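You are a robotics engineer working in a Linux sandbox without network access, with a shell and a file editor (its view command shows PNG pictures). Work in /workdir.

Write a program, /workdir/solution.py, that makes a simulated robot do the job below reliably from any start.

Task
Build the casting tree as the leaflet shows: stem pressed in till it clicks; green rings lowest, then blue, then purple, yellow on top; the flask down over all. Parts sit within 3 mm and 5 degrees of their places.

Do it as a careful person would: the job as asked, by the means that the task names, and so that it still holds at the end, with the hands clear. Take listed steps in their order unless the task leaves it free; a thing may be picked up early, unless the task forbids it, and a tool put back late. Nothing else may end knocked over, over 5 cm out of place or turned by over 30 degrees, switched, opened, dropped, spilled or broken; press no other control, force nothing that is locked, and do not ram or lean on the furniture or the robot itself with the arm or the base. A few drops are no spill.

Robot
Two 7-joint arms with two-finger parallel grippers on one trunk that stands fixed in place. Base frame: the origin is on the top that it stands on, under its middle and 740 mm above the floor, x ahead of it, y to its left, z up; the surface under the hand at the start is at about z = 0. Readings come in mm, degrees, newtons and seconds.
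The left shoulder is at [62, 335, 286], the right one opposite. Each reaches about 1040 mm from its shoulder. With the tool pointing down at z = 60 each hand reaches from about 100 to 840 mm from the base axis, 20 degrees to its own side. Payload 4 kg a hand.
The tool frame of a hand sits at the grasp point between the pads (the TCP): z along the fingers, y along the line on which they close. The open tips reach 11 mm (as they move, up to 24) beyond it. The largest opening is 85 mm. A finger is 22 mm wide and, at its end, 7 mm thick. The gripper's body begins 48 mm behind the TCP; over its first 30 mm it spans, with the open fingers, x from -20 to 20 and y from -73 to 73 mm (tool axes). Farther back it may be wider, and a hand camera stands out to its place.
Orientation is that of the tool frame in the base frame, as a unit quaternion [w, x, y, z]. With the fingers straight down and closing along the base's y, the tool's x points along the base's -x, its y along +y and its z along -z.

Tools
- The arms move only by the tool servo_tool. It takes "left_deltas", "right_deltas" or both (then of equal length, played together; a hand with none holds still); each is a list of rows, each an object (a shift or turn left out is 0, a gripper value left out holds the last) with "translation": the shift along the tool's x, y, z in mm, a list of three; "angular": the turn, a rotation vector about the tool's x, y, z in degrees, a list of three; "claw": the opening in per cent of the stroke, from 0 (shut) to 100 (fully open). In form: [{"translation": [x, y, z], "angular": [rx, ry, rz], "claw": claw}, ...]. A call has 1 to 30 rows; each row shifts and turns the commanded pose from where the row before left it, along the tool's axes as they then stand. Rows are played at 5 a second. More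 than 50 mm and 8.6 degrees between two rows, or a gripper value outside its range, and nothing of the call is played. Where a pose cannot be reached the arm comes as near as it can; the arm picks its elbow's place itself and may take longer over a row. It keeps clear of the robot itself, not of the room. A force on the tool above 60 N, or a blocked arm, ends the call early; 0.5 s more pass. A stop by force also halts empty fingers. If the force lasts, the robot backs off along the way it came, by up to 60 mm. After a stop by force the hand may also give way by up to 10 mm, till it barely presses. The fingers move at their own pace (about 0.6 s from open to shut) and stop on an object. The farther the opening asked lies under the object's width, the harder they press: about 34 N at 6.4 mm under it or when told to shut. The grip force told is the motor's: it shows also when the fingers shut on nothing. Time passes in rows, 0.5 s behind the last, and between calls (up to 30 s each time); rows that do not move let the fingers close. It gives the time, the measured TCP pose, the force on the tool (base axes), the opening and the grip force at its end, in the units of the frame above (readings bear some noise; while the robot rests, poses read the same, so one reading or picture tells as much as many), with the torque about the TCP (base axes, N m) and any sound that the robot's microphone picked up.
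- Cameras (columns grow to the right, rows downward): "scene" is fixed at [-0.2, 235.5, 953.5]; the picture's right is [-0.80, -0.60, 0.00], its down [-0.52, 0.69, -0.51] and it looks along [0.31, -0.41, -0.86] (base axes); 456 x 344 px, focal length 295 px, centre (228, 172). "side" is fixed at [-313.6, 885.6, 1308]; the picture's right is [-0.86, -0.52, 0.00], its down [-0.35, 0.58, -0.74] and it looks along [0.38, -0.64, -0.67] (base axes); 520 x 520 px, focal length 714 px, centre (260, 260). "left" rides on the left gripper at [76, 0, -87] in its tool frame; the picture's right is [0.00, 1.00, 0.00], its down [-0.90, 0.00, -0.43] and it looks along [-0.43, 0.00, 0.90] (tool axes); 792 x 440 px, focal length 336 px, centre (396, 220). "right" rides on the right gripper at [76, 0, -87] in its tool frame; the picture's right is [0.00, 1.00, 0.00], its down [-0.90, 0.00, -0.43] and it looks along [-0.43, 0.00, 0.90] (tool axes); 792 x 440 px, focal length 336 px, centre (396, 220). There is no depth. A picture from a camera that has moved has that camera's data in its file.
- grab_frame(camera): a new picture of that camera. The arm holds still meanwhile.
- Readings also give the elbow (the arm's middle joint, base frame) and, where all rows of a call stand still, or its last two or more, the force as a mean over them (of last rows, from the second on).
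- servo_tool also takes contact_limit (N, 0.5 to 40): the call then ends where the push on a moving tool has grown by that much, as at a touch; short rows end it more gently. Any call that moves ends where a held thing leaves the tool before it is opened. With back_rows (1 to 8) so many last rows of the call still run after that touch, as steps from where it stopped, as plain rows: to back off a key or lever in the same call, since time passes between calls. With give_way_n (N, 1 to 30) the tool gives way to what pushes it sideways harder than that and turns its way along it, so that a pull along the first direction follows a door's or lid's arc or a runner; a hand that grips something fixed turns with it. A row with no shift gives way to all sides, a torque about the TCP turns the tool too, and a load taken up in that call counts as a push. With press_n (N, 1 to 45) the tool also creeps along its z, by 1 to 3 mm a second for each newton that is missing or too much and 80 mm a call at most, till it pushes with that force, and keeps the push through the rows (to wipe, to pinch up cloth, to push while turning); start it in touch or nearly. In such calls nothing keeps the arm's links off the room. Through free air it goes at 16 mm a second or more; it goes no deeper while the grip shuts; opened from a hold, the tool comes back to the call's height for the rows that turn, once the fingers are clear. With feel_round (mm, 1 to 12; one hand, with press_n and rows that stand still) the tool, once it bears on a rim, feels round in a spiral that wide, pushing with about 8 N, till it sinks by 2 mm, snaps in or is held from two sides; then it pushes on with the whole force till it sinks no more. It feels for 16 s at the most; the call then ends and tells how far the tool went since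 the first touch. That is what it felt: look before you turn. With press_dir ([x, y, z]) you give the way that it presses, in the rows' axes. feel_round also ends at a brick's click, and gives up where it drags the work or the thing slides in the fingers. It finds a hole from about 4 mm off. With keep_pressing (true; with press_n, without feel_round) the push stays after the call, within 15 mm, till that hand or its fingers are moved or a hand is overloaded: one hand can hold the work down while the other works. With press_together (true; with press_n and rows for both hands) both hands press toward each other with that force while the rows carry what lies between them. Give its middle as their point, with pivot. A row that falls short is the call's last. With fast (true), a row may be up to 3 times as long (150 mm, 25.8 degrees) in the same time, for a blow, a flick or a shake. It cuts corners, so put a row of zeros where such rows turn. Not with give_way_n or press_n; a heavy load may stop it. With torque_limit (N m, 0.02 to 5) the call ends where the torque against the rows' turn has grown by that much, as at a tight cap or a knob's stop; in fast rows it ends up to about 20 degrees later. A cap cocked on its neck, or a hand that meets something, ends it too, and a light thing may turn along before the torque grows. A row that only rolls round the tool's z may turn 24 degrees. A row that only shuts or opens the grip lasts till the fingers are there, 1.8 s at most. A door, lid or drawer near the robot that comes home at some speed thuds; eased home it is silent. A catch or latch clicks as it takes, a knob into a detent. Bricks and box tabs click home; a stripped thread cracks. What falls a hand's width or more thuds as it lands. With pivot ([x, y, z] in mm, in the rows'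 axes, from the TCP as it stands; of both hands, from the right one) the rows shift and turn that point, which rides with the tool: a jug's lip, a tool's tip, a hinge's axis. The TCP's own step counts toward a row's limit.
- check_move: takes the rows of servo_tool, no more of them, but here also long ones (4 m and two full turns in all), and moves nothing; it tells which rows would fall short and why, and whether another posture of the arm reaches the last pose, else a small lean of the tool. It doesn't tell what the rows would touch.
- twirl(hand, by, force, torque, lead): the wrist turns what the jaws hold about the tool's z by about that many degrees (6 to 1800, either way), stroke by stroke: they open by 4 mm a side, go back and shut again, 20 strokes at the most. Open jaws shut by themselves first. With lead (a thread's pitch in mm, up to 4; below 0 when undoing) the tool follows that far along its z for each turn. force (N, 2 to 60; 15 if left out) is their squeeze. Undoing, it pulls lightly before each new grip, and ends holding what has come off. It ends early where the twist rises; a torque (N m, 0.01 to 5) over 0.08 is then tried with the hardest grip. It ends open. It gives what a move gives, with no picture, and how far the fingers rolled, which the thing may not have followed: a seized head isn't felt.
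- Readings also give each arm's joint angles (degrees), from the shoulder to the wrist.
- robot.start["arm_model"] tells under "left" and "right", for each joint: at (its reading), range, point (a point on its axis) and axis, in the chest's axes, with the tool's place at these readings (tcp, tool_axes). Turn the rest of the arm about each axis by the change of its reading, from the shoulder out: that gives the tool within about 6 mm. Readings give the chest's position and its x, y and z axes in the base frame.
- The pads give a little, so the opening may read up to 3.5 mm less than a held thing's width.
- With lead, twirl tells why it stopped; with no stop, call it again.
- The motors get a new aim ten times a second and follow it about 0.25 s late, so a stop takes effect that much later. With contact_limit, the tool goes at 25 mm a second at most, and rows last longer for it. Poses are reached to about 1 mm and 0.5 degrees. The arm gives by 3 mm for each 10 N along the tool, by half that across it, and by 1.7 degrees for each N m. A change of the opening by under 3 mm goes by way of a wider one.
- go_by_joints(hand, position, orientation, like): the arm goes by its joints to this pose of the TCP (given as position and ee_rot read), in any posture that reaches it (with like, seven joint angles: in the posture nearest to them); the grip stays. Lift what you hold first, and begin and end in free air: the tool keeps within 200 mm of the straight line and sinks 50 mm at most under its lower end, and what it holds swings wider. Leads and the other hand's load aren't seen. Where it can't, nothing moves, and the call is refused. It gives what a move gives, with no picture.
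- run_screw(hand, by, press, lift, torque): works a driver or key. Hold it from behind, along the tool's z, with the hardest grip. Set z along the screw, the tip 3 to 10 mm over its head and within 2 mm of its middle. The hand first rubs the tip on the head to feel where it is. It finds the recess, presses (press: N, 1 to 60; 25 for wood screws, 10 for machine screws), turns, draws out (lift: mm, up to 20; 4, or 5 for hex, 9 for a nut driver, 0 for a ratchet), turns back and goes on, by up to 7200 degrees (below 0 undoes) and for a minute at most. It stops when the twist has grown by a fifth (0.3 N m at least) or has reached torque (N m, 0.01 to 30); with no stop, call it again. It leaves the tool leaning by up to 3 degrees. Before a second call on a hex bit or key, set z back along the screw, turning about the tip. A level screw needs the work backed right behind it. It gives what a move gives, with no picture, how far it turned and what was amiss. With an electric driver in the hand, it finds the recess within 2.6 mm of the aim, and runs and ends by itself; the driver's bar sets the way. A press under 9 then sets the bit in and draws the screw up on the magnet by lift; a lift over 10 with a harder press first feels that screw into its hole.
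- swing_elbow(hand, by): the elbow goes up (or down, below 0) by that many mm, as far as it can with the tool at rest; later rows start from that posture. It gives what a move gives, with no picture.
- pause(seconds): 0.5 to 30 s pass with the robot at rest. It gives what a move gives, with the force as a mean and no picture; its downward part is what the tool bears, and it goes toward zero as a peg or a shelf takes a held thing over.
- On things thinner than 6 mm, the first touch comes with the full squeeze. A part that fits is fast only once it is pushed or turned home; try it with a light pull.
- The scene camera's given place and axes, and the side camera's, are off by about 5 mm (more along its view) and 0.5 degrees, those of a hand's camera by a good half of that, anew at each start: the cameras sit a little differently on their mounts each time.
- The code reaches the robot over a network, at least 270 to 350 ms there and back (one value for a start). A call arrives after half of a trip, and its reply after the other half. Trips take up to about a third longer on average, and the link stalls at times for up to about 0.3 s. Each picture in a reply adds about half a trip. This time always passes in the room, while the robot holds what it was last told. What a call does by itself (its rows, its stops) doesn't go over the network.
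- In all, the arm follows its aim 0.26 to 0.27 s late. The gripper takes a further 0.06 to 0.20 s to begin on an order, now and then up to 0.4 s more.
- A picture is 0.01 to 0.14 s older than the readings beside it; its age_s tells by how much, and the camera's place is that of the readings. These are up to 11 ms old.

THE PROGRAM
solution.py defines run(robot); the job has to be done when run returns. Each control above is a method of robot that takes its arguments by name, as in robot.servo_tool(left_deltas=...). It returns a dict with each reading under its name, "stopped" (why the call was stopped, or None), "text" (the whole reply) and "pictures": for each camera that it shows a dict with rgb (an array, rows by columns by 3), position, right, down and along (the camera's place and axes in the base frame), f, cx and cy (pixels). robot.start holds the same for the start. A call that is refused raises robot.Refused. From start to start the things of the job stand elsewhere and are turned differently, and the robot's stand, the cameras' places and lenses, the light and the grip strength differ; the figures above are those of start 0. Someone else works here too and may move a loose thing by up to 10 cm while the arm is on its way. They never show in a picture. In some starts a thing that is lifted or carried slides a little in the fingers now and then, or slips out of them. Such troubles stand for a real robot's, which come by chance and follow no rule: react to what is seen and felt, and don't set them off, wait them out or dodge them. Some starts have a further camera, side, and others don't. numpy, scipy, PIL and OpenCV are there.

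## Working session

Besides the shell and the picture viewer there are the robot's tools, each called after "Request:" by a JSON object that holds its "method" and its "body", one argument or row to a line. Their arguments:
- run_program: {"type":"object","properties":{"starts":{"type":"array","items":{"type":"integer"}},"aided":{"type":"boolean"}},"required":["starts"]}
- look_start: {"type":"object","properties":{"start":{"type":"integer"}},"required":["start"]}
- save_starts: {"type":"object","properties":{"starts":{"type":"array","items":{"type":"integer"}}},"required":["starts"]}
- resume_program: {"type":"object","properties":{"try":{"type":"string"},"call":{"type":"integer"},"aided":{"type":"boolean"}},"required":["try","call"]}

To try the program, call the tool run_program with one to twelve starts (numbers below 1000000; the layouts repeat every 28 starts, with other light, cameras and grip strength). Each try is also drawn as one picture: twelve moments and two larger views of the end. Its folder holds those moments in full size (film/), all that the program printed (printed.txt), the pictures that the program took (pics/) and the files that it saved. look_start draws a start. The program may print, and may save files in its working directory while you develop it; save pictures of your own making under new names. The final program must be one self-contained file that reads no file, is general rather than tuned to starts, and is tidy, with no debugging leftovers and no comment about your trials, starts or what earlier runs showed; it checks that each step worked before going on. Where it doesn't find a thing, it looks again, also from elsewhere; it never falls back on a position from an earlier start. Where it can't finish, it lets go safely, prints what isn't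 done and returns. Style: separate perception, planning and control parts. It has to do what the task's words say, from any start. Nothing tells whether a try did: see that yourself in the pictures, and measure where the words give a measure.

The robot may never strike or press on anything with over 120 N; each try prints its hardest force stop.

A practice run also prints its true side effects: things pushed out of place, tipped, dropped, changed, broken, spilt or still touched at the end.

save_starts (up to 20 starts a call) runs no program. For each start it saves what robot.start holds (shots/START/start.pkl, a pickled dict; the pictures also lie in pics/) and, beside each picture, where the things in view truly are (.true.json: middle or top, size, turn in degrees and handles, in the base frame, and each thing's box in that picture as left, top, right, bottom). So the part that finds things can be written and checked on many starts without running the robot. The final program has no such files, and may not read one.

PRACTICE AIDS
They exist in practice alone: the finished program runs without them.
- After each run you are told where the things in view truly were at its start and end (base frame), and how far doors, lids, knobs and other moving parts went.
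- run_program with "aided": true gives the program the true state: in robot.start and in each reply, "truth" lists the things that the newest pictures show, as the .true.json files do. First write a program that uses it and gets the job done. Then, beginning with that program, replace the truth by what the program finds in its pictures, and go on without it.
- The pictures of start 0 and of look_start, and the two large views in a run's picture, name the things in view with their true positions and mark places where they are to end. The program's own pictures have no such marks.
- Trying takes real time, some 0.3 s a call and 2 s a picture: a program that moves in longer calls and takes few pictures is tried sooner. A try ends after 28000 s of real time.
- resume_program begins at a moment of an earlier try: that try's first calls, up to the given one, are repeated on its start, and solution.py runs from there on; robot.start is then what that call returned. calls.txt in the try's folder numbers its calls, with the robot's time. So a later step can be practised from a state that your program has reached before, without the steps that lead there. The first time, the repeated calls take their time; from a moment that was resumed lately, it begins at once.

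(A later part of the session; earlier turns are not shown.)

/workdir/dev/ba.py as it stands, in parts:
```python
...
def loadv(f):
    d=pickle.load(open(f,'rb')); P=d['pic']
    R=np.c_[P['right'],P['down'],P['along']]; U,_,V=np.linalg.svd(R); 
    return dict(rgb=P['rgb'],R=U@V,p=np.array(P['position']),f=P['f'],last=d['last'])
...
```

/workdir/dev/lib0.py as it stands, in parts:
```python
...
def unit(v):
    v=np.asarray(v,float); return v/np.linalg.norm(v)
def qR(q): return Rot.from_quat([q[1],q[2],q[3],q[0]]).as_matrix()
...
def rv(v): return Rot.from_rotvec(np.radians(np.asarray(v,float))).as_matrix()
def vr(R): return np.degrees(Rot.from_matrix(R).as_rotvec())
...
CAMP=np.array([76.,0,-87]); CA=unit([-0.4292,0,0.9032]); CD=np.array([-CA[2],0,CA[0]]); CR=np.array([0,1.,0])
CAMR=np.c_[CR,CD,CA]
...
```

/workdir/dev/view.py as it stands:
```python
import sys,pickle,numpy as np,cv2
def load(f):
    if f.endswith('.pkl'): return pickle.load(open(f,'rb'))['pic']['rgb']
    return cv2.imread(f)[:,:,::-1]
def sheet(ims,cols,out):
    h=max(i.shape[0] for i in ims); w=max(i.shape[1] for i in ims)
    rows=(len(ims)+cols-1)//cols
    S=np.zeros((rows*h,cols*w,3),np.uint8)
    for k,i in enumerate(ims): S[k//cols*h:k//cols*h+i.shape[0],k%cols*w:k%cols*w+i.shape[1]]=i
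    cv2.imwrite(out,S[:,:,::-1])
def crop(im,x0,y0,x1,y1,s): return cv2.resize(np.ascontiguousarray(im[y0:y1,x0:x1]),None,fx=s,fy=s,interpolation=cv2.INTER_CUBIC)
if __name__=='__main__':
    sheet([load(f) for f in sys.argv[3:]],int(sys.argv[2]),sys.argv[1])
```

```bash
cd /workdir; cat runs/007*/printed.txt | cut -c1-200 | head -50; grep -i 'unreach\|refus\|stop' runs/007*/printed.txt; cd dev; ls ../runs/007*/*.pkl | xargs -n1 basename | xargs; python3 ba.py ../runs/007_start0
```

```text
move left [300. 380. 350.] err [0.  1.7 0.5] [0. 0. 0.] F [-0.2, 0.2, -0.3] q [45.8, -15.7, 43.4, 107.7, 10.7, 83.9, 175.4] t 4.3
joints right [ 286.3 -130.   305. ] err [-0.02  0.   -0.27] [-0.   -0.19 -0.23] q [52.0, 0.0, 10.9, 107.0, -0.1, 73.1, 138.8] t 19.2 None
   like [ 65.2  -0.3  24.4 107.3  -0.2  73.3 139.2]
move right [ 286.3 -130.   305. ] err [-0.02  0.   -0.27] [-0.12 -0.19 -0.23] F [0.1, -0.3, 0.0] q [52.0, 0.0, 10.9, 107.0, -0.1, 73.1, 138.7] t 20.7
joints right [ 313.8 -196.2  305. ] err [-0.06  0.34 -0.07] [0.12 0.13 0.18] q [13.5, -1.2, -13.6, 108.2, -0.4, 73.4, -161.8] t 37.5 None
   like [  -3.3   -0.9  -30.2  107.8   -0.3   73.4 -161.7]
move right [ 313.8 -196.2  305. ] err [-0.06  0.24 -0.07] [0.12 0.13 0.18] F [0.2, -0.8, -0.1] q [13.5, -1.2, -13.6, 108.2, -0.4, 73.4, -161.8] t 39.0
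joints right [ 380.  -223.7  305. ] err [0.1  0.08 0.23] [-0.07  0.16 -0.32] q [19.2, 5.2, 0.8, 101.5, 0.3, 73.7, -108.9] t 43.4 None
   like [  22.7    4.9    4.6  101.8    0.    73.4 -108.1]
move right [ 380.  -223.7  305. ] err [0.   0.18 0.13] [-0.07  0.16  0.16] F [0.3, 0.3, 0.2] q [19.2, 5.2, 0.7, 101.5, 0.3, 73.7, -108.4] t 44.8
joints right [ 375.7 -125.7  320.4] err [-0.65  0.15 -0.03] [-0.27  0.07  0.12] q [49.8, 9.4, 0.3, 97.3, 21.1, 76.1, -99.9] t 47.9 None
   like [ 52.6   9.2   3.9  97.6  20.4  75.6 -99.3]
move right [ 375.7 -125.7  320.4] err [-0.55 -0.25 -0.03] [-0.25  0.07  0.02] F [-1.1, -0.7, 0.3] q [49.7, 9.4, 0.4, 97.4, 21.0, 76.1, -99.9] t 49.4
joints right [ 424.5 -130.   317.1] err [0.09 0.   0.04] [ 0.02 -0.14 -0.23] q [28.3, 8.8, -5.3, 96.1, 7.3, 66.4, -36.1] t 54.3 None
   like [ 26.    9.   -8.   95.8   7.6  66.7 -36.3]
move right [ 424.5 -130.   317.1] err [-0.01  0.1  -0.06] [ 0.02 -0.14 -0.23] F [0.6, -1.1, 1.1] q [28.3, 8.8, -5.3, 96.1, 7.3, 66.4, -36.1] t 55.8
joints right [ 411.3 -130.   318.8] err [-0.   0.  -0.2] [-0.05  0.13 -0.22] q [13.2, 31.7, -16.5, 68.2, -3.7, 103.7, 150.6] t 66.8 None
   like [ 14.2  31.5 -14.7  68.3  -4.3 103.6 151.5]
move right [ 411.3 -130.   318.8] err [-0.   0.  -0.1] [-0.05  0.13 -0.22] F [-0.6, 0.0, -0.3] q [13.2, 31.7, -16.5, 68.2, -3.7, 103.7, 150.6] t 68.3
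joints right [ 375.7 -134.3  320.4] err [ 0.05 -0.55 -0.03] [0.07 0.11 0.18] q [17.5, -4.2, -7.8, 111.7, -9.3, 53.5, 24.2] t 76.4 None
   like [ 14.5  -4.2 -10.8 111.7  -9.4  53.5  24. ]
move right [ 375.7 -134.3  320.4] err [ 0.05 -0.45 -0.13] [0.06 0.09 0.33] F [-0.8, -0.2, -0.5] q [17.5, -4.2, -7.8, 111.7, -9.3, 53.5, 24.2] t 77.9
joints right [380.  -36.3 305. ] err [-0.4   0.12 -0.07] [-0.01  0.24  0.  ] q [45.4, 17.6, 4.6, 85.7, -1.9, 76.7, 49.4] t 81.0 None
   like [46.9 17.5  6.6 86.  -2.4 76.4 49.9]
move right [380.  -36.3 305. ] err [-0.3  -0.18  0.33] [ 0.07  0.16 -0.08] F [0.0, -0.2, -0.1] q [45.3, 17.5, 4.5, 85.8, -1.9, 76.6, 49.3] t 82.4
joints right [ 169.6 -130.   300. ] err [0.16 0.3  0.  ] [-0.04 -0.23  0.23] q [76.9, -13.2, -8.5, 122.3, 18.9, 70.1, 88.7] t 86.1 None
   like [ 79.6 -13.2  -6.3 122.3  19.3  70.3  87.8]
move right [ 169.6 -130.   284.6] err [-0.04 -1.    0.37] [-0.04 -0.11  0.23] F [-0.9, -0.3, 0.1] q [76.7, -12.4, -8.9, 124.7, 19.3, 67.2, 87.3] t 87.6
move right [ 169.6 -130.   300. ] err [-0.14 -0.6   0.2 ] [-0.04 -0.11  0.23] F [0.2, -0.1, 0.5] q [76.6, -13.4, -8.6, 122.4, 18.8, 70.1, 88.8] t 89.3
joints right [ 380.  -304.5  300. ] err [-0.3  -0.49 -0.2 ] [ 0.04 -0.15 -0.1 ] q [-7.3, 3.6, 2.5, 106.2, -15.3, 73.1, -75.3] t 98.6 None
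   like [-11.2   3.9  -1.7 105.8 -14.9  73.2 -75.9]
move right [ 380.  -304.5  286.7] err [-0.2  -0.19  0.02] [ 0.04 -0.17  0.06] F [-0.1, -0.2, 0.9] q [-7.3, 4.3, 2.5, 108.0, -15.5, 70.7, -74.6] t 100.1
move right [ 380.  -304.5  300. ] err [-0.1  -0.09  0.3 ] [ 0.04 -0.33  0.04] F [0.8, -0.4, -0.9] q [-7.2, 3.5, 2.5, 106.2, -15.2, 73.1, -75.4] t 101.8
joints right [313.8 -63.8 305. ] err [-0.06 -0.44 -0.27] [ 0.2  -0.   -0.18] q [45.9, 8.8, 0.3, 97.3, -0.7, 73.7, 89.5] t 111.3 None
   like [46.9  8.9  1.3 97.1 -0.6 73.9 89.5]
move right [313.8 -63.8 305. ] err [-0.06 -0.44 -0.27] [ 0.2  -0.   -0.18] F [-0.4, 0.3, 0.8] q [45.9, 8.9, 0.3, 97.3, -0.7, 73.7, 89.5] t 112.8
joints right [ 300 -450  350] err [-0.3  0.3 -0.4] [0.   0.16 0.  ] q [-28.6, -5.7, -1.6, 104.0, -0.1, 81.9, -63.0] t 122.1 None
   like [-32.   -5.7  -4.6 103.9  -0.5  81.8 -62.4]
move right [ 300. -450.  350.] err [-0.2  0.4 -0.4] [0.   0.16 0.08] F [0.2, 0.0, 0.6] q [-28.6, -5.7, -1.6, 104.0, -0.1, 81.9, -63.0] t 123.6
joints left [286.3 -60.  305. ] err [-0.22  0.    0.03] [ 0.11 -0.07 -0.  ] q [59.6, 20.2, 0.1, 82.0, -0.3, 78.2, 120.6] t 127.5 None
   like [ 59.1  20.1  -0.6  82.1  -0.2  78.  120.4]
move left [286.3 -60.  305. ] err [-0.12  0.    0.43] [ 0.11 -0.07 -0.  ] F [0.3, 1.1, -0.4] q [59.6, 20.1, 0.1, 82.0, -0.4, 78.1, 120.7] t 128.9
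joints left [313.8   6.2 305. ] err [-0.66  0.16 -0.07] [ 0.05 -0.06 -0.03] q [15.1, 22.9, -53.4, 88.1, 18.5, 78.9, 155.1] t 132.9 None
   like [ 15.   22.9 -53.3  88.   18.4  78.8 155.1]
move left [313.8   6.2 305. ] err [-0.66  0.06 -0.07] [ 0.09  0.04 -0.03] F [0.3, -0.4, -0.6] q [15.1, 22.9, -53.4, 88.0, 18.5, 78.9, 155.0] t 134.4
joints left [380.   33.7 305. ] err [-0.2  -0.68 -0.27] [-0.09 -0.16 -0.  ] q [48.3, 18.0, 7.6, 85.2, -2.1, 77.0, -130.6] t 150.4 None
   like [  47.5   18.1    6.6   85.    -1.8   77.2 -130.9]
move left [380.   33.7 305. ] err [-0.1  -0.58 -0.27] [-0.09 -0.16 -0.  ] F [0.2, -0.7, 0.2] q [48.3, 18.0, 7.6, 85.2, -2.1, 77.0, -130.6] t 151.9
joints left [375.7 -64.3 320.4] err [-0.35  0.05 -0.03] [ 0.    0.08 -0.05] q [65.0, 30.8, 3.9, 65.9, 17.5, 89.5, -107.6] t 154.7 None
   like [  65.    30.8    3.8   65.9   17.6   89.4 -107.7]
unreachable [ 413.74201369 -266.74201369  142.75541911] -99.0 [ 58.18942891  78.91750188  13.20472034  -4.94054574 -14.849835
unreachable [ 402.3975905  -265.          106.92063136] 0.37836406790364663 [  17.75765372   17.38217876    1.39981891  144.62163593  -48.43589411
unreachable [ 403.68406943 -269.80120475  106.92063136] 2.9095102626235985 [ -32.35130686   23.38810048  -39.29319731  142.09048974  -49.69788703
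l0.pkl l1.pkl l10.pkl l2.pkl l3.pkl l4.pkl l5.pkl l6.pkl l7.pkl l8.pkl l9.pkl r0.pkl r1.pkl r10.pkl r2.pkl r3.pkl r4.pkl r5.pkl r6.pkl r7.pkl r8.pkl r9.pkl sl0.pkl sl1.pkl sl2.pkl sl3.pkl sl4.pkl sl6.pkl sr2.pkl sr3.pkl sr4.pkl
r 3202 [ 1.9032 -4.1471  3.6494  0.3776 -0.1883  0.1585] mad 0.3100271049084493 before 1.975857565844926 [0.078 0.088 1.36  0.011 0.011 0.037]
r 3202 [ 1.9163e+00 -4.3787e+00  4.1169e+00  3.4020e-01 -1.9070e-01  1.4850e-01
  3.5000e-03] mad 0.3099881086247279 before 1.975857565844926 [7.900e-02 1.230e-01 1.343e+00 1.800e-02 1.100e-02 3.600e-02 1.000e-03]
r 3202 [ 1.9493e+00 -4.3221e+00  3.9111e+00  3.4770e-01 -1.9500e-01  1.8220e-01
  1.0000e-03 -6.5000e-03  5.1000e-03] mad 0.3075902805625579 before 1.975857565844926 [7.700e-02 1.180e-01 1.357e+00 1.700e-02 1.000e-02 3.500e-02 1.000e-03
 3.000e-03 1.000e-03]
[(0, 1, 0.2), (0, 2, 0.2), (0, 3, -0.11), (0, 4, -0.14), (0, 5, -0.25), (0, 6, 0.11), (0, 7, -0.16), (0, 8, -0.06), (0, 9, 0.22), (0, 10, -0.21), (1, 2, -0.02), (1, 3, -0.35), (1, 4, -0.19), (1, 5, -0.2), (1, 6, -0.01), (1, 7, -0.05), (1, 8, -0.2), (1, 9, -0.33), (1, 10, -0.1), (2, 3, -0.03), (2, 4, -0.98), (2, 5, -0.0), (2, 6, 0.16), (2, 7, 0.11), (2, 8, -0.17), (2, 9, 0.21), (2, 10, -0.21), (3, 4, -0.18), (3, 5, 0.05), (3, 6, 0.01), (3, 7, -0.08), (3, 8, -0.22), (3, 9, -0.21), (3, 10, 0.04), (4, 5, -0.06), (4, 6, -0.35), (4, 7, -0.17), (4, 8, -0.4), (4, 9, -1.53), (4, 10, -0.25), (5, 6, 0.28), (5, 7, -0.19), (5, 8, -0.48), (5, 9, 0.2), (5, 10, -0.16), (6, 7, -0.03), (6, 8, 0.07), (6, 9, 0.39), (6, 10, 0.2), (7, 8, -0.12), (7, 9, 0.21), (7, 10, 0.02), (8, 9, 0.19), (8, 10, -0.28), (9, 10, 0.79)]
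[ 76.55   0.52 -86.9 ] [-0.03  0.12 -0.05]
[ 75.95   0.43 -86.24] [-0.08  0.15 -0.02]
[ 75.94   0.26 -86.86] [-0.09  0.16 -0.03]
[ 75.84  -0.27 -86.7 ] [-0.2   0.06 -0.08]
l 3991 [-0.208  -0.0774  0.9268 -0.0661 -0.0728 -0.1061] mad 0.27957242584827635 before 0.9028629288404446 [0.1   0.063 0.92  0.008 0.014 0.037]
l 3991 [-2.071e-01 -8.350e-02  9.308e-01 -6.700e-02 -7.300e-02 -1.057e-01
  1.000e-04] mad 0.27967437201541684 before 0.9028629288404446 [0.101 0.102 0.921 0.014 0.014 0.037 0.001]
l 3991 [-1.596e-01 -1.011e-01  6.110e+00 -7.080e-02 -8.010e-02 -8.800e-02
 -1.400e-03  2.600e-03  4.900e-03] mad 0.27825189118250626 before 0.9028629288404446 [1.010e-01 1.020e-01 1.333e+00 1.400e-02 1.400e-02 3.900e-02 1.000e-03
 3.000e-03 1.000e-03]
[(0, 1, -0.02), (0, 2, -0.22), (0, 3, -0.12), (0, 4, -0.43), (0, 5, -0.55), (0, 6, -0.04), (0, 7, -0.1), (0, 8, -0.02), (0, 9, -0.22), (0, 10, -0.06), (1, 2, -0.07), (1, 3, 0.06), (1, 4, -0.2), (1, 5, -0.21), (1, 6, 0.34), (1, 7, -0.16), (1, 8, -0.32), (1, 9, -0.16), (1, 10, 0.07), (2, 3, -0.05), (2, 4, -0.17), (2, 5, 0.11), (2, 6, 0.11), (2, 7, -0.1), (2, 8, -0.32), (2, 9, -0.23), (2, 10, -0.04), (3, 4, -0.15), (3, 5, 0.25), (3, 6, 0.22), (3, 7, -0.02), (3, 8, -0.04), (3, 9, -0.2), (3, 10, 0.0), (4, 5, 0.01), (4, 6, -0.22), (4, 7, -0.11), (4, 8, -0.25), (4, 9, -0.15), (4, 10, -0.12), (5, 6, 0.38), (5, 7, 0.11), (5, 8, -0.52), (5, 9, -0.35), (5, 10, -0.12), (6, 7, -0.18), (6, 8, -0.01), (6, 9, -0.07), (6, 10, 0.01), (7, 8, 0.01), (7, 9, -0.24), (7, 10, -0.04), (8, 9, -0.23), (8, 10, 0.0), (9, 10, -0.22)]
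[ 76.72   1.67 -86.14] [ 0.09 -0.   -0.06]
[ 77.63   0.51 -86.01] [-0.03  0.04 -0.03]
[ 77.79  -0.56 -85.96] [-0.07 -0.08 -0.1 ]
[ 76.5   -1.38 -86.04] [-0.01 -0.04 -0.02]
```

```bash
cd /workdir/dev; python3 - <<'E'
from ba import *
np.set_printoptions(suppress=True,precision=2)
for tag,h in(('r','right'),('l','left')):
  for f in sorted(glob.glob(f'../runs/007_start0/{tag}[0-9]*.pkl'))[::2]+sorted(glob.glob(f'../runs/007_start0/s{tag}*.pkl')):
    v=loadv(f); R=v['R']@CAMR.T
    print(f[-8:],v['p']-R@CAMP-v['last'][h+'_position'],vr(R@qR(v['last'][h+'_ee_rot']).T),v['last'][h+'_position'])
E
cd ../runs/007_start0; python3 -c "
import sys; sys.path.insert(0,'../../dev')
from view import *
L=lambda n:load(n+'.pkl')
sheet([crop(L(n)[::-1,::-1],326,20,466,360,2.6) for n in 'sl0 sl1 sl2 sl3 sl6'.split()],5,'../../v/a.png')
"
```

```text
0/r0.pkl [-0.5   0.77 -0.06] [ 0.08 -0.03  0.09] [286.3, -130.0, 304.7]
/r10.pkl [-0.53  0.74 -0.32] [-0.    0.1   0.11] [313.7, -64.2, 304.7]
0/r3.pkl [-0.22  0.37 -0.2 ] [0.1  0.18 0.08] [375.2, -126.0, 320.4]
0/r5.pkl [-0.53  0.65 -0.06] [ 0.06 -0.01  0.09] [411.3, -130.0, 318.7]
0/r7.pkl [-0.31  0.93 -0.44] [-0.07  0.15  0.05] [379.7, -36.5, 305.3]
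0/r9.pkl [-0.34  0.17 -0.19] [0.07 0.   0.02] [379.8, -304.7, 286.7]
/sr2.pkl [-0.59  0.63 -0.21] [0.04 0.02 0.03] [405.8, -276.7, 114.9]
/sr3.pkl [-0.51  0.45 -0.01] [0.15 0.11 0.04] [412.1, -267.7, 124.6]
/sr4.pkl [-0.36  0.14 -0.08] [0.09 0.09 0.21] [434.1, -243.5, 145.9]
0/l0.pkl [-0.86  1.71 -0.97] [-0.03  0.09  0.06] [286.2, -60.0, 305.4]
/l10.pkl [-0.99  1.24 -0.89] [0.1  0.1  0.14] [314.3, -126.4, 304.8]
0/l3.pkl [-0.48  1.58 -0.72] [0.02 0.04 0.01] [375.3, -64.2, 320.4]
0/l5.pkl [-0.95  1.61 -0.44] [ 0.03 -0.05  0.04] [411.2, -60.5, 318.5]
0/l7.pkl [-1.04  1.19 -0.87] [0.12 0.09 0.14] [380.4, -153.3, 305.3]
0/l9.pkl [-0.62  1.69 -1.09] [-0.07  0.11  0.08] [380.3, 114.6, 286.7]
/sl0.pkl [-0.38  1.35 -0.77] [0.05 0.05 0.1 ] [411.7, -242.0, 103.1]
/sl1.pkl [-0.42  1.1  -1.11] [-0.08  0.1  -0.03] [403.3, -248.9, 104.2]
/sl2.pkl [-0.51  1.65 -1.18] [-0.05  0.    0.02] [399.4, -257.9, 105.2]
/sl3.pkl [-1.05  1.59 -1.2 ] [-0.04  0.08  0.06] [402.0, -265.1, 106.1]
/sl4.pkl [-1.03  2.04 -0.96] [-0.03  0.07  0.05] [411.9, -258.0, 115.0]
/sl6.pkl [-0.23  1.42 -0.93] [-0.06  0.09  0.09] [415.8, -237.0, 98.6]
```

View /workdir/v/a.png

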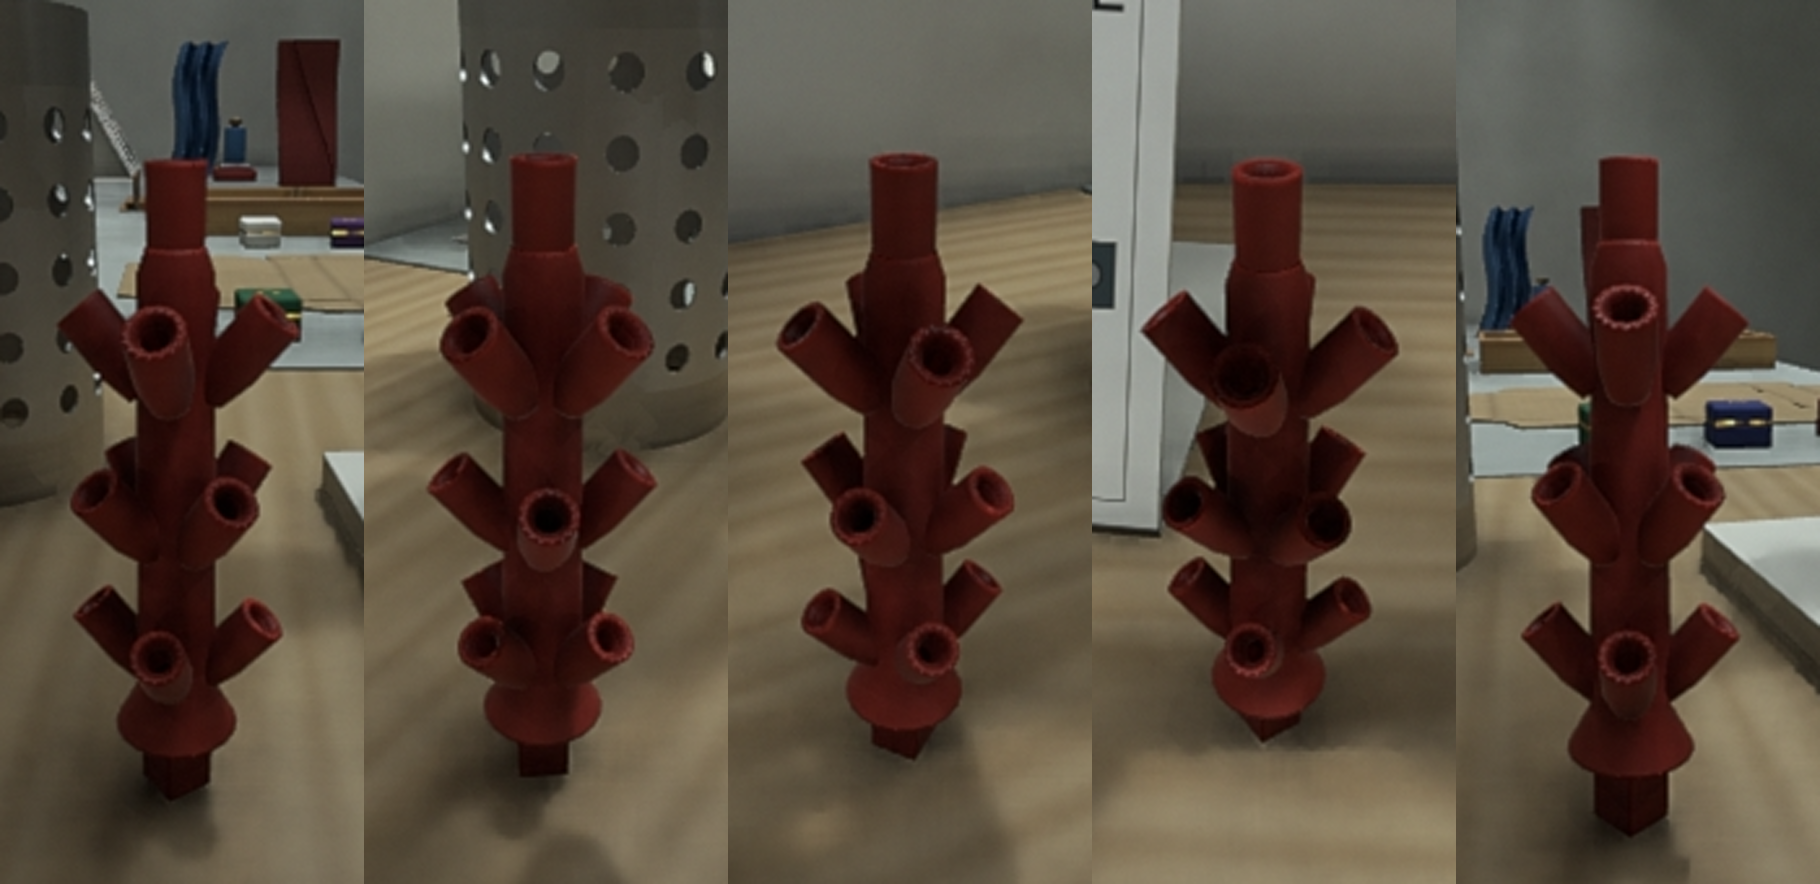

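```bash
cd /workdir/dev; cat > fit0.py <<'E'
import pickle,numpy as np,cv2
from scipy.optimize import least_squares
from lib0 import *
np.set_printoptions(suppress=True,precision=2,linewidth=160)
class View:
    def __init__(s,f,cal=np.zeros(6)):
        d=pickle.load(open(f,'rb')); P=d['pic']; s.last=d['last']; s.truth=d['reply'].get('truth')
        U,_,V=np.linalg.svd(np.c_[P['right'],P['down'],P['along']]); s.R0=U@V; s.p0=np.array(P['position'])
        s.rgb=P['rgb']; s.f=P['f']; s.c=np.array([P['cx']-.5,P['cy']-.5]); s.setcal(cal); s.im=s.rgb.astype(np.float32)
    def setcal(s,x): s.p=s.p0+s.R0@x[:3]; s.R=s.R0@rv(x[3:6])
    def proj(s,X):
        c=(X-s.p)@s.R; return c[...,:2]/c[...,2:]*s.f+s.c
    def ray(s,u,v): return s.p,unit(s.R@np.r_[(np.array([u,v])-s.c)/s.f,1])
    def atz(s,u,v,z):
        o,d=s.ray(u,v); return o+d*(z-o[2])/d[2]
def circ(c,ax,r,n=24):
    ax=unit(ax); e=unit(np.cross(ax,[0.3,0.9,0.1])); g=np.cross(ax,e); t=np.arange(n)*2*np.pi/n
    return np.asarray(c)+r*(np.outer(np.cos(t),e)+np.outer(np.sin(t),g))
def frus(z0,r0,z1,r1,n=32): return np.r_[circ([0,0,z0],[0,0,1],r0,n),circ([0,0,z1],[0,0,1],r1,n)]
def box(x0,x1,y0,y1,z0,z1): return np.array([[x,y,z] for x in(x0,x1) for y in(y0,y1) for z in(z0,z1)],float)
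def outline(parts,v,gap=1.5):
    X=np.concatenate(parts); uv=v.proj(X); lo=np.floor(uv.min(0))-3; S=4
    sz=((uv.max(0)-lo+4)*S).astype(int); m=np.zeros((sz[1],sz[0]),np.uint8); A=[];B=[];k=0
    for p in parts:
        q=uv[k:k+len(p)]; h=cv2.convexHull(q.astype(np.float32),returnPoints=False)[:,0]
        cv2.fillConvexPoly(m,np.round((q[h]-lo)*S*16).astype(np.int32),1,shift=4); A.append(h+k);B.append(np.roll(h,-1)+k);k+=len(p)
    A=np.concatenate(A);B=np.concatenate(B); d=uv[B]-uv[A]; L=np.linalg.norm(d,axis=1).clip(1e-6); c=np.r_[0,np.cumsum(L)]
    s=np.arange(gap/2,c[-1],gap); i=np.searchsorted(c,s)-1; t=(s-c[i])/L[i]; a,b=A[i],B[i]
    n=np.c_[d[i,1],-d[i,0]]/L[i,None]; P=uv[a]+d[i]*t[:,None]; ok=np.ones(len(P),bool)
    for o in(0.5,1.5,2.5):
        j=np.round((P+n*o-lo)*S).astype(int); ok&=m[j[:,1].clip(0,sz[1]-1),j[:,0].clip(0,sz[0]-1)]==0
    return a[ok],b[ok],t[ok],n[ok]
def samp(im,P): return cv2.remap(im,P[...,0].astype(np.float32),P[...,1].astype(np.float32),cv2.INTER_LINEAR,borderMode=cv2.BORDER_REPLICATE)
def edges(v,soft,P,n,reach):
    o=np.arange(-reach-2,reach+2.01,0.5); s=samp(soft,P[:,None]+n[:,None]*o[None,:,None])
    k=np.r_[np.ones(4),0,-np.ones(4)]/4; r=np.lib.stride_tricks.sliding_window_view(s,9,axis=1)@k; oo=o[4:-4]
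    j=np.argmax(r-0.15*abs(oo)/reach,1); q=r[np.arange(len(P)),j]; d=oo[j]
    for _ in range(2):
        w=np.arange(-1.75,1.76,0.25); c=samp(v.im,P[:,None]+n[:,None]*(d[:,None]+w)[...,None]); e=c[:,0]-c[:,-1]; con=np.linalg.norm(e,axis=1)
        al=np.einsum('ijk,ik->ij',c-c[:,-1:],e)/(con**2).clip(1)[:,None]
        d=d+np.clip((al[:,1:-1].sum(1)+.5)*.25-1.75,-1,1)
    return d,(q>0.4)&(con>12)
def fit(make,x0,views,soft,free=None,reaches=(6,4,2,2,1.5),prior=None,gap=1.5,hook=None):
    x=np.array(x0,float); free=np.arange(len(x)) if free is None else np.array(free); S=[soft(v) for v in views]
    for reach in reaches:
        obs=[]
        for k,(v,s) in enumerate(zip(views,S)):
            if hook: hook(x,k,v)
            parts=make(x); X=np.concatenate(parts)
            a,b,t,n=outline(parts,v,gap); uv=v.proj(X); P=uv[a]+(uv[b]-uv[a])*t[:,None]; d,ok=edges(v,s,P,n,reach)
            obs.append((a[ok],b[ok],t[ok],n[ok],(P+n*d[:,None])[ok]))
        def res(y):
            z=x.copy(); z[free]=y; X=np.concatenate(make(z)); r=[]
            for k,(v,(a,b,t,n,Q)) in enumerate(zip(views,obs)):
                if hook: hook(z,k,v)
                uv=v.proj(X); r.append(((uv[a]+(uv[b]-uv[a])*t[:,None]-Q)*n).sum(1))
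            r.append((y-np.array(x0)[free])*0.02)
            if prior: r.append(prior(z))
            return np.concatenate(r)
        r=least_squares(res,x[free],loss='cauchy',f_scale=0.2*reach,max_nfev=8); x[free]=r.x; res(r.x)
    return x,r,obs
def draw(v,parts,sc=4,pad=15,col=(0,255,0)):
    X=np.concatenate(parts); uv=v.proj(X); lo=np.floor(uv.min(0)-pad).astype(int).clip(0); hi=(uv.max(0)+pad).astype(int)
    im=cv2.resize(np.ascontiguousarray(v.rgb[lo[1]:hi[1],lo[0]:hi[0]]),None,fx=sc,fy=sc,interpolation=cv2.INTER_CUBIC)
    a,b,t,n=outline(parts,v,1.0); P=uv[a]+(uv[b]-uv[a])*t[:,None]
    for p in np.round((P-lo+.5)*sc-.5).astype(int):
        if 0<=p[0]<im.shape[1] and 0<=p[1]<im.shape[0]: im[p[1],p[0]]=col
    return im
E
cat > fstem.py <<'E'
from fit0 import *
from view import sheet
D='../runs/007_start0/'
CL=np.array([-0.1,-0.2,-0.5,-0.08,-0.09,0]); CRr=np.array([2.0,-4.3,-2.0,.35,-.18,.25])
V=[View(D+n+'.pkl',CL) for n in 'sl0 sl1 sl2 sl3 sl4 sl6'.split()]+[View(D+n+'.pkl',CRr) for n in 'sr2 sr3 sr4'.split()]
for v in V[:6]: print(np.round(v.p))
names='x y z yaw top rtop ztap rtap ztap2 rcore zsk2 zsk1 rsk foot rs ang0 ang1 ang2 z0 z1 z2 m0 m1 m2 fyaw'.split()
x0=[412,-265,0,-146+45,116,4.25,103,5,98,6,23,14,11,4.5,4.25,42,42,42,40,66,92,16,16,16,45]
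def stem(x):
    g=dict(zip(names,x)); P=[frus(g['ztap'],g['rtop'],g['top'],g['rtop']),frus(g['ztap2'],g['rcore'],g['ztap'],g['rtap']),frus(g['zsk2'],g['rcore'],g['ztap2'],g['rcore']),frus(g['zsk1'],g['rsk'],g['zsk2'],g['rcore']),box(-g['foot'],g['foot'],-g['foot'],g['foot'],0,g['zsk1'])@rv([0,0,g['fyaw']]).T]
    for t in range(3):
        for k in range(4):
            az=np.radians(90*k+45*(t%2)); e=np.array([np.cos(az),np.sin(az),0]); an=np.radians(g[f'ang{t}']); a=e*np.sin(an)+[0,0,np.cos(an)]; m=e*g[f'm{t}']+[0,0,g[f'z{t}']]
            P.append(np.r_[circ(m,a,g['rs']),circ(m-a*20,a,g['rs'])])
    R=rv([0,0,g['yaw']]); return [p@R.T+x[:3] for p in P]
def soft(v):
    r,g,b=cv2.split(v.im); return np.clip(((r-g)/(r+g+4)-0.16)/0.2,0,1)
n=len(x0); x0=x0+[0]*(3*len(V)); base=[v.p.copy() for v in V]
def hook(x,k,v): v.p=base[k]+x[n+3*k:n+3*k+3]
x,r,obs=fit(stem,x0,V,soft,free=range(n),reaches=(12,8,6,4,3),hook=hook)
x,r,obs=fit(stem,x,V,soft,reaches=(4,3,2,1.5,1.5),hook=hook,prior=lambda z:z[n:]*0.8)
print(dict(zip(names,np.round(x[:n],2).tolist())),np.median(abs(r.fun)),len(r.fun)); print(x[n:].reshape(-1,3))
sheet([draw(V[i],stem(x),3)[::-1,::-1] for i in(0,1,3,5,6)],5,'../v/a.png')
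E
python3 fstem.py
```

```text
[ 411. -126.  121.]
[ 346. -151.  132.]
[ 304. -201.  142.]
[ 295. -263.  152.]
[ 411. -160.  180.]
[ 435. -121.   96.]
{'x': 412.0, 'y': -263.6, 'z': -0.07, 'yaw': -101.43, 'top': 114.83, 'rtop': 4.54, 'ztap': 102.23, 'rtap': 4.96, 'ztap2': 97.13, 'rcore': 6.46, 'zsk2': 24.36, 'zsk1': 14.62, 'rsk': 11.61, 'foot': 4.87, 'rs': 4.54, 'ang0': 40.97, 'ang1': 40.78, 'ang2': 40.92, 'z0': 39.01, 'z1': 66.07, 'z2': 93.19, 'm0': 15.87, 'm1': 15.86, 'm2': 15.89, 'fyaw': 45.15} 0.1503685059309664 4012
[[ 0.11  0.03 -0.02]
 [-0.19  0.01  0.11]
 [-0.18 -0.31  0.3 ]
 [ 0.05 -0.7   0.4 ]
 [ 0.47 -0.43  0.1 ]
 [ 0.26  0.18 -0.22]
 [-0.17  0.06 -1.02]
 [-0.    0.09 -0.95]
 [-0.08  0.44 -0.91]]
```

View /workdir/v/a.png

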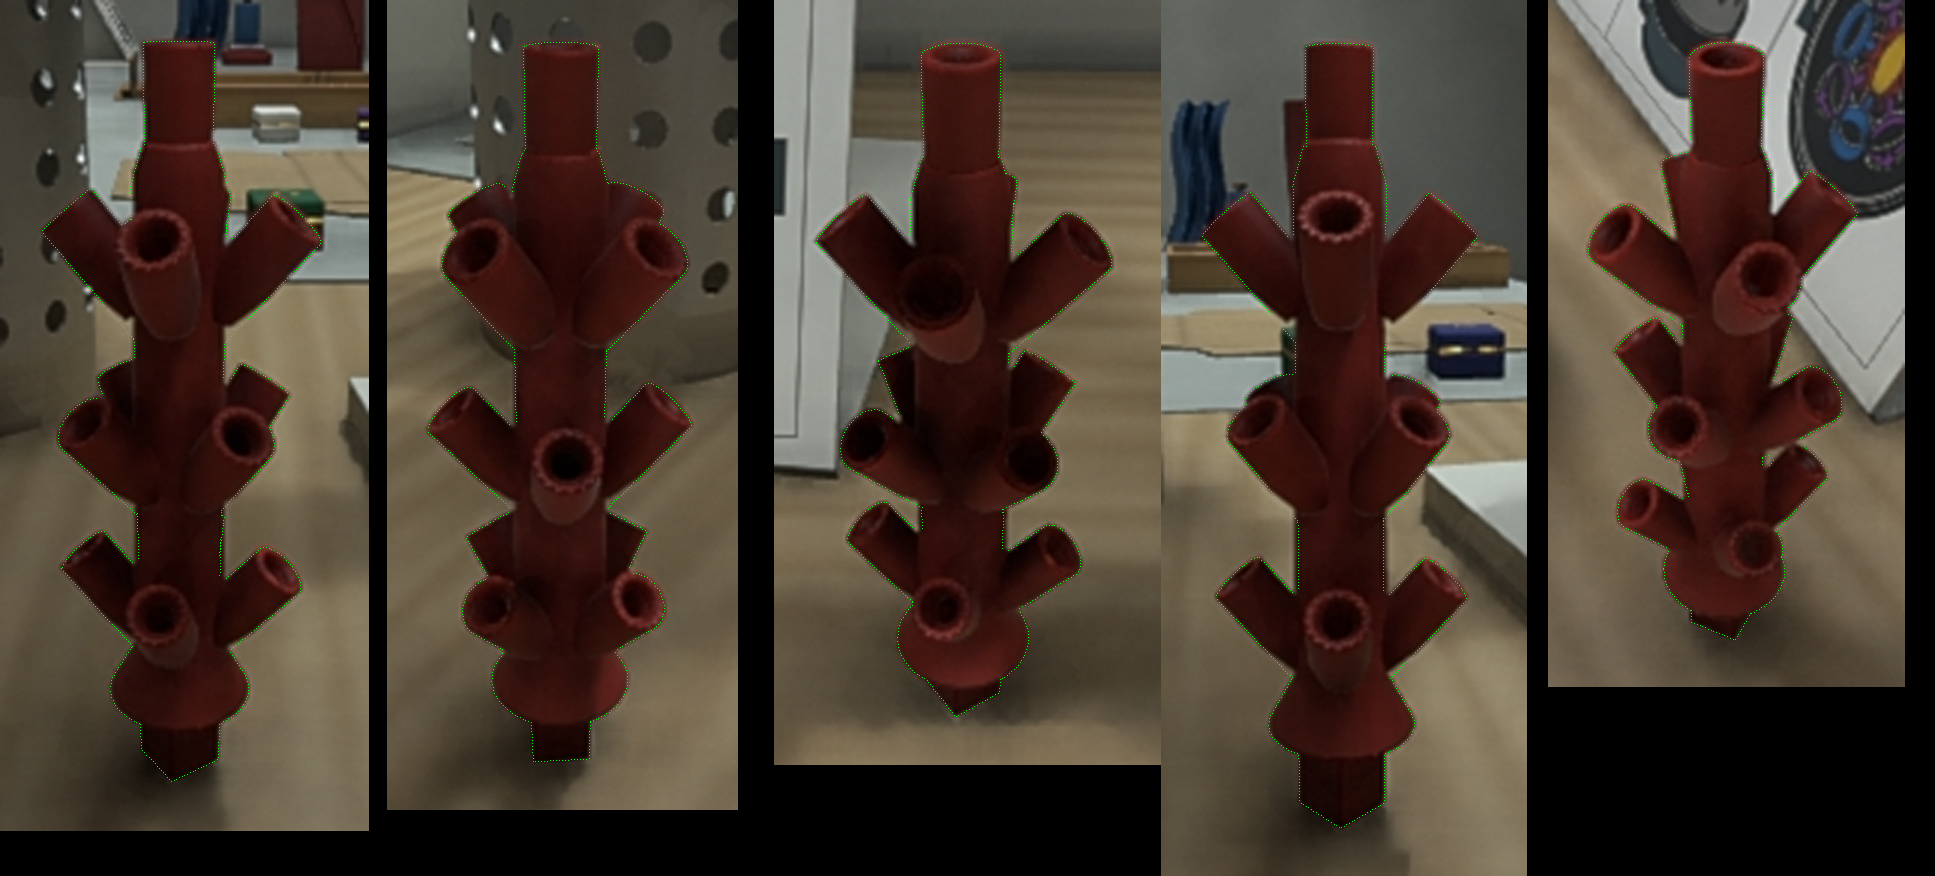

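```bash
cd /workdir/runs; python3 -c "
import sys; sys.path.insert(0,'../dev')
from view import *
g=lambda a:(255*(a/255.)**0.5).astype(np.uint8)
sheet([g(crop(load('004_start0/crest.pkl'),170,270,300,440,5)),g(crop(load('007_start0/sl2.pkl'),490,260,620,430,5)),g(crop(load('004_start0/stem0.pkl'),440,45,650,235,3.3)),g(crop(load('004_start0/stem2.pkl'),480,125,700,295,3.2)),g(crop(load('004_start0/base.pkl'),255,160,525,420,2.6)),g(crop(load('006_start0/after.pkl'),350,180,440,280,7))],3,'../v/a.png')
"
```

```text
(no output)
```

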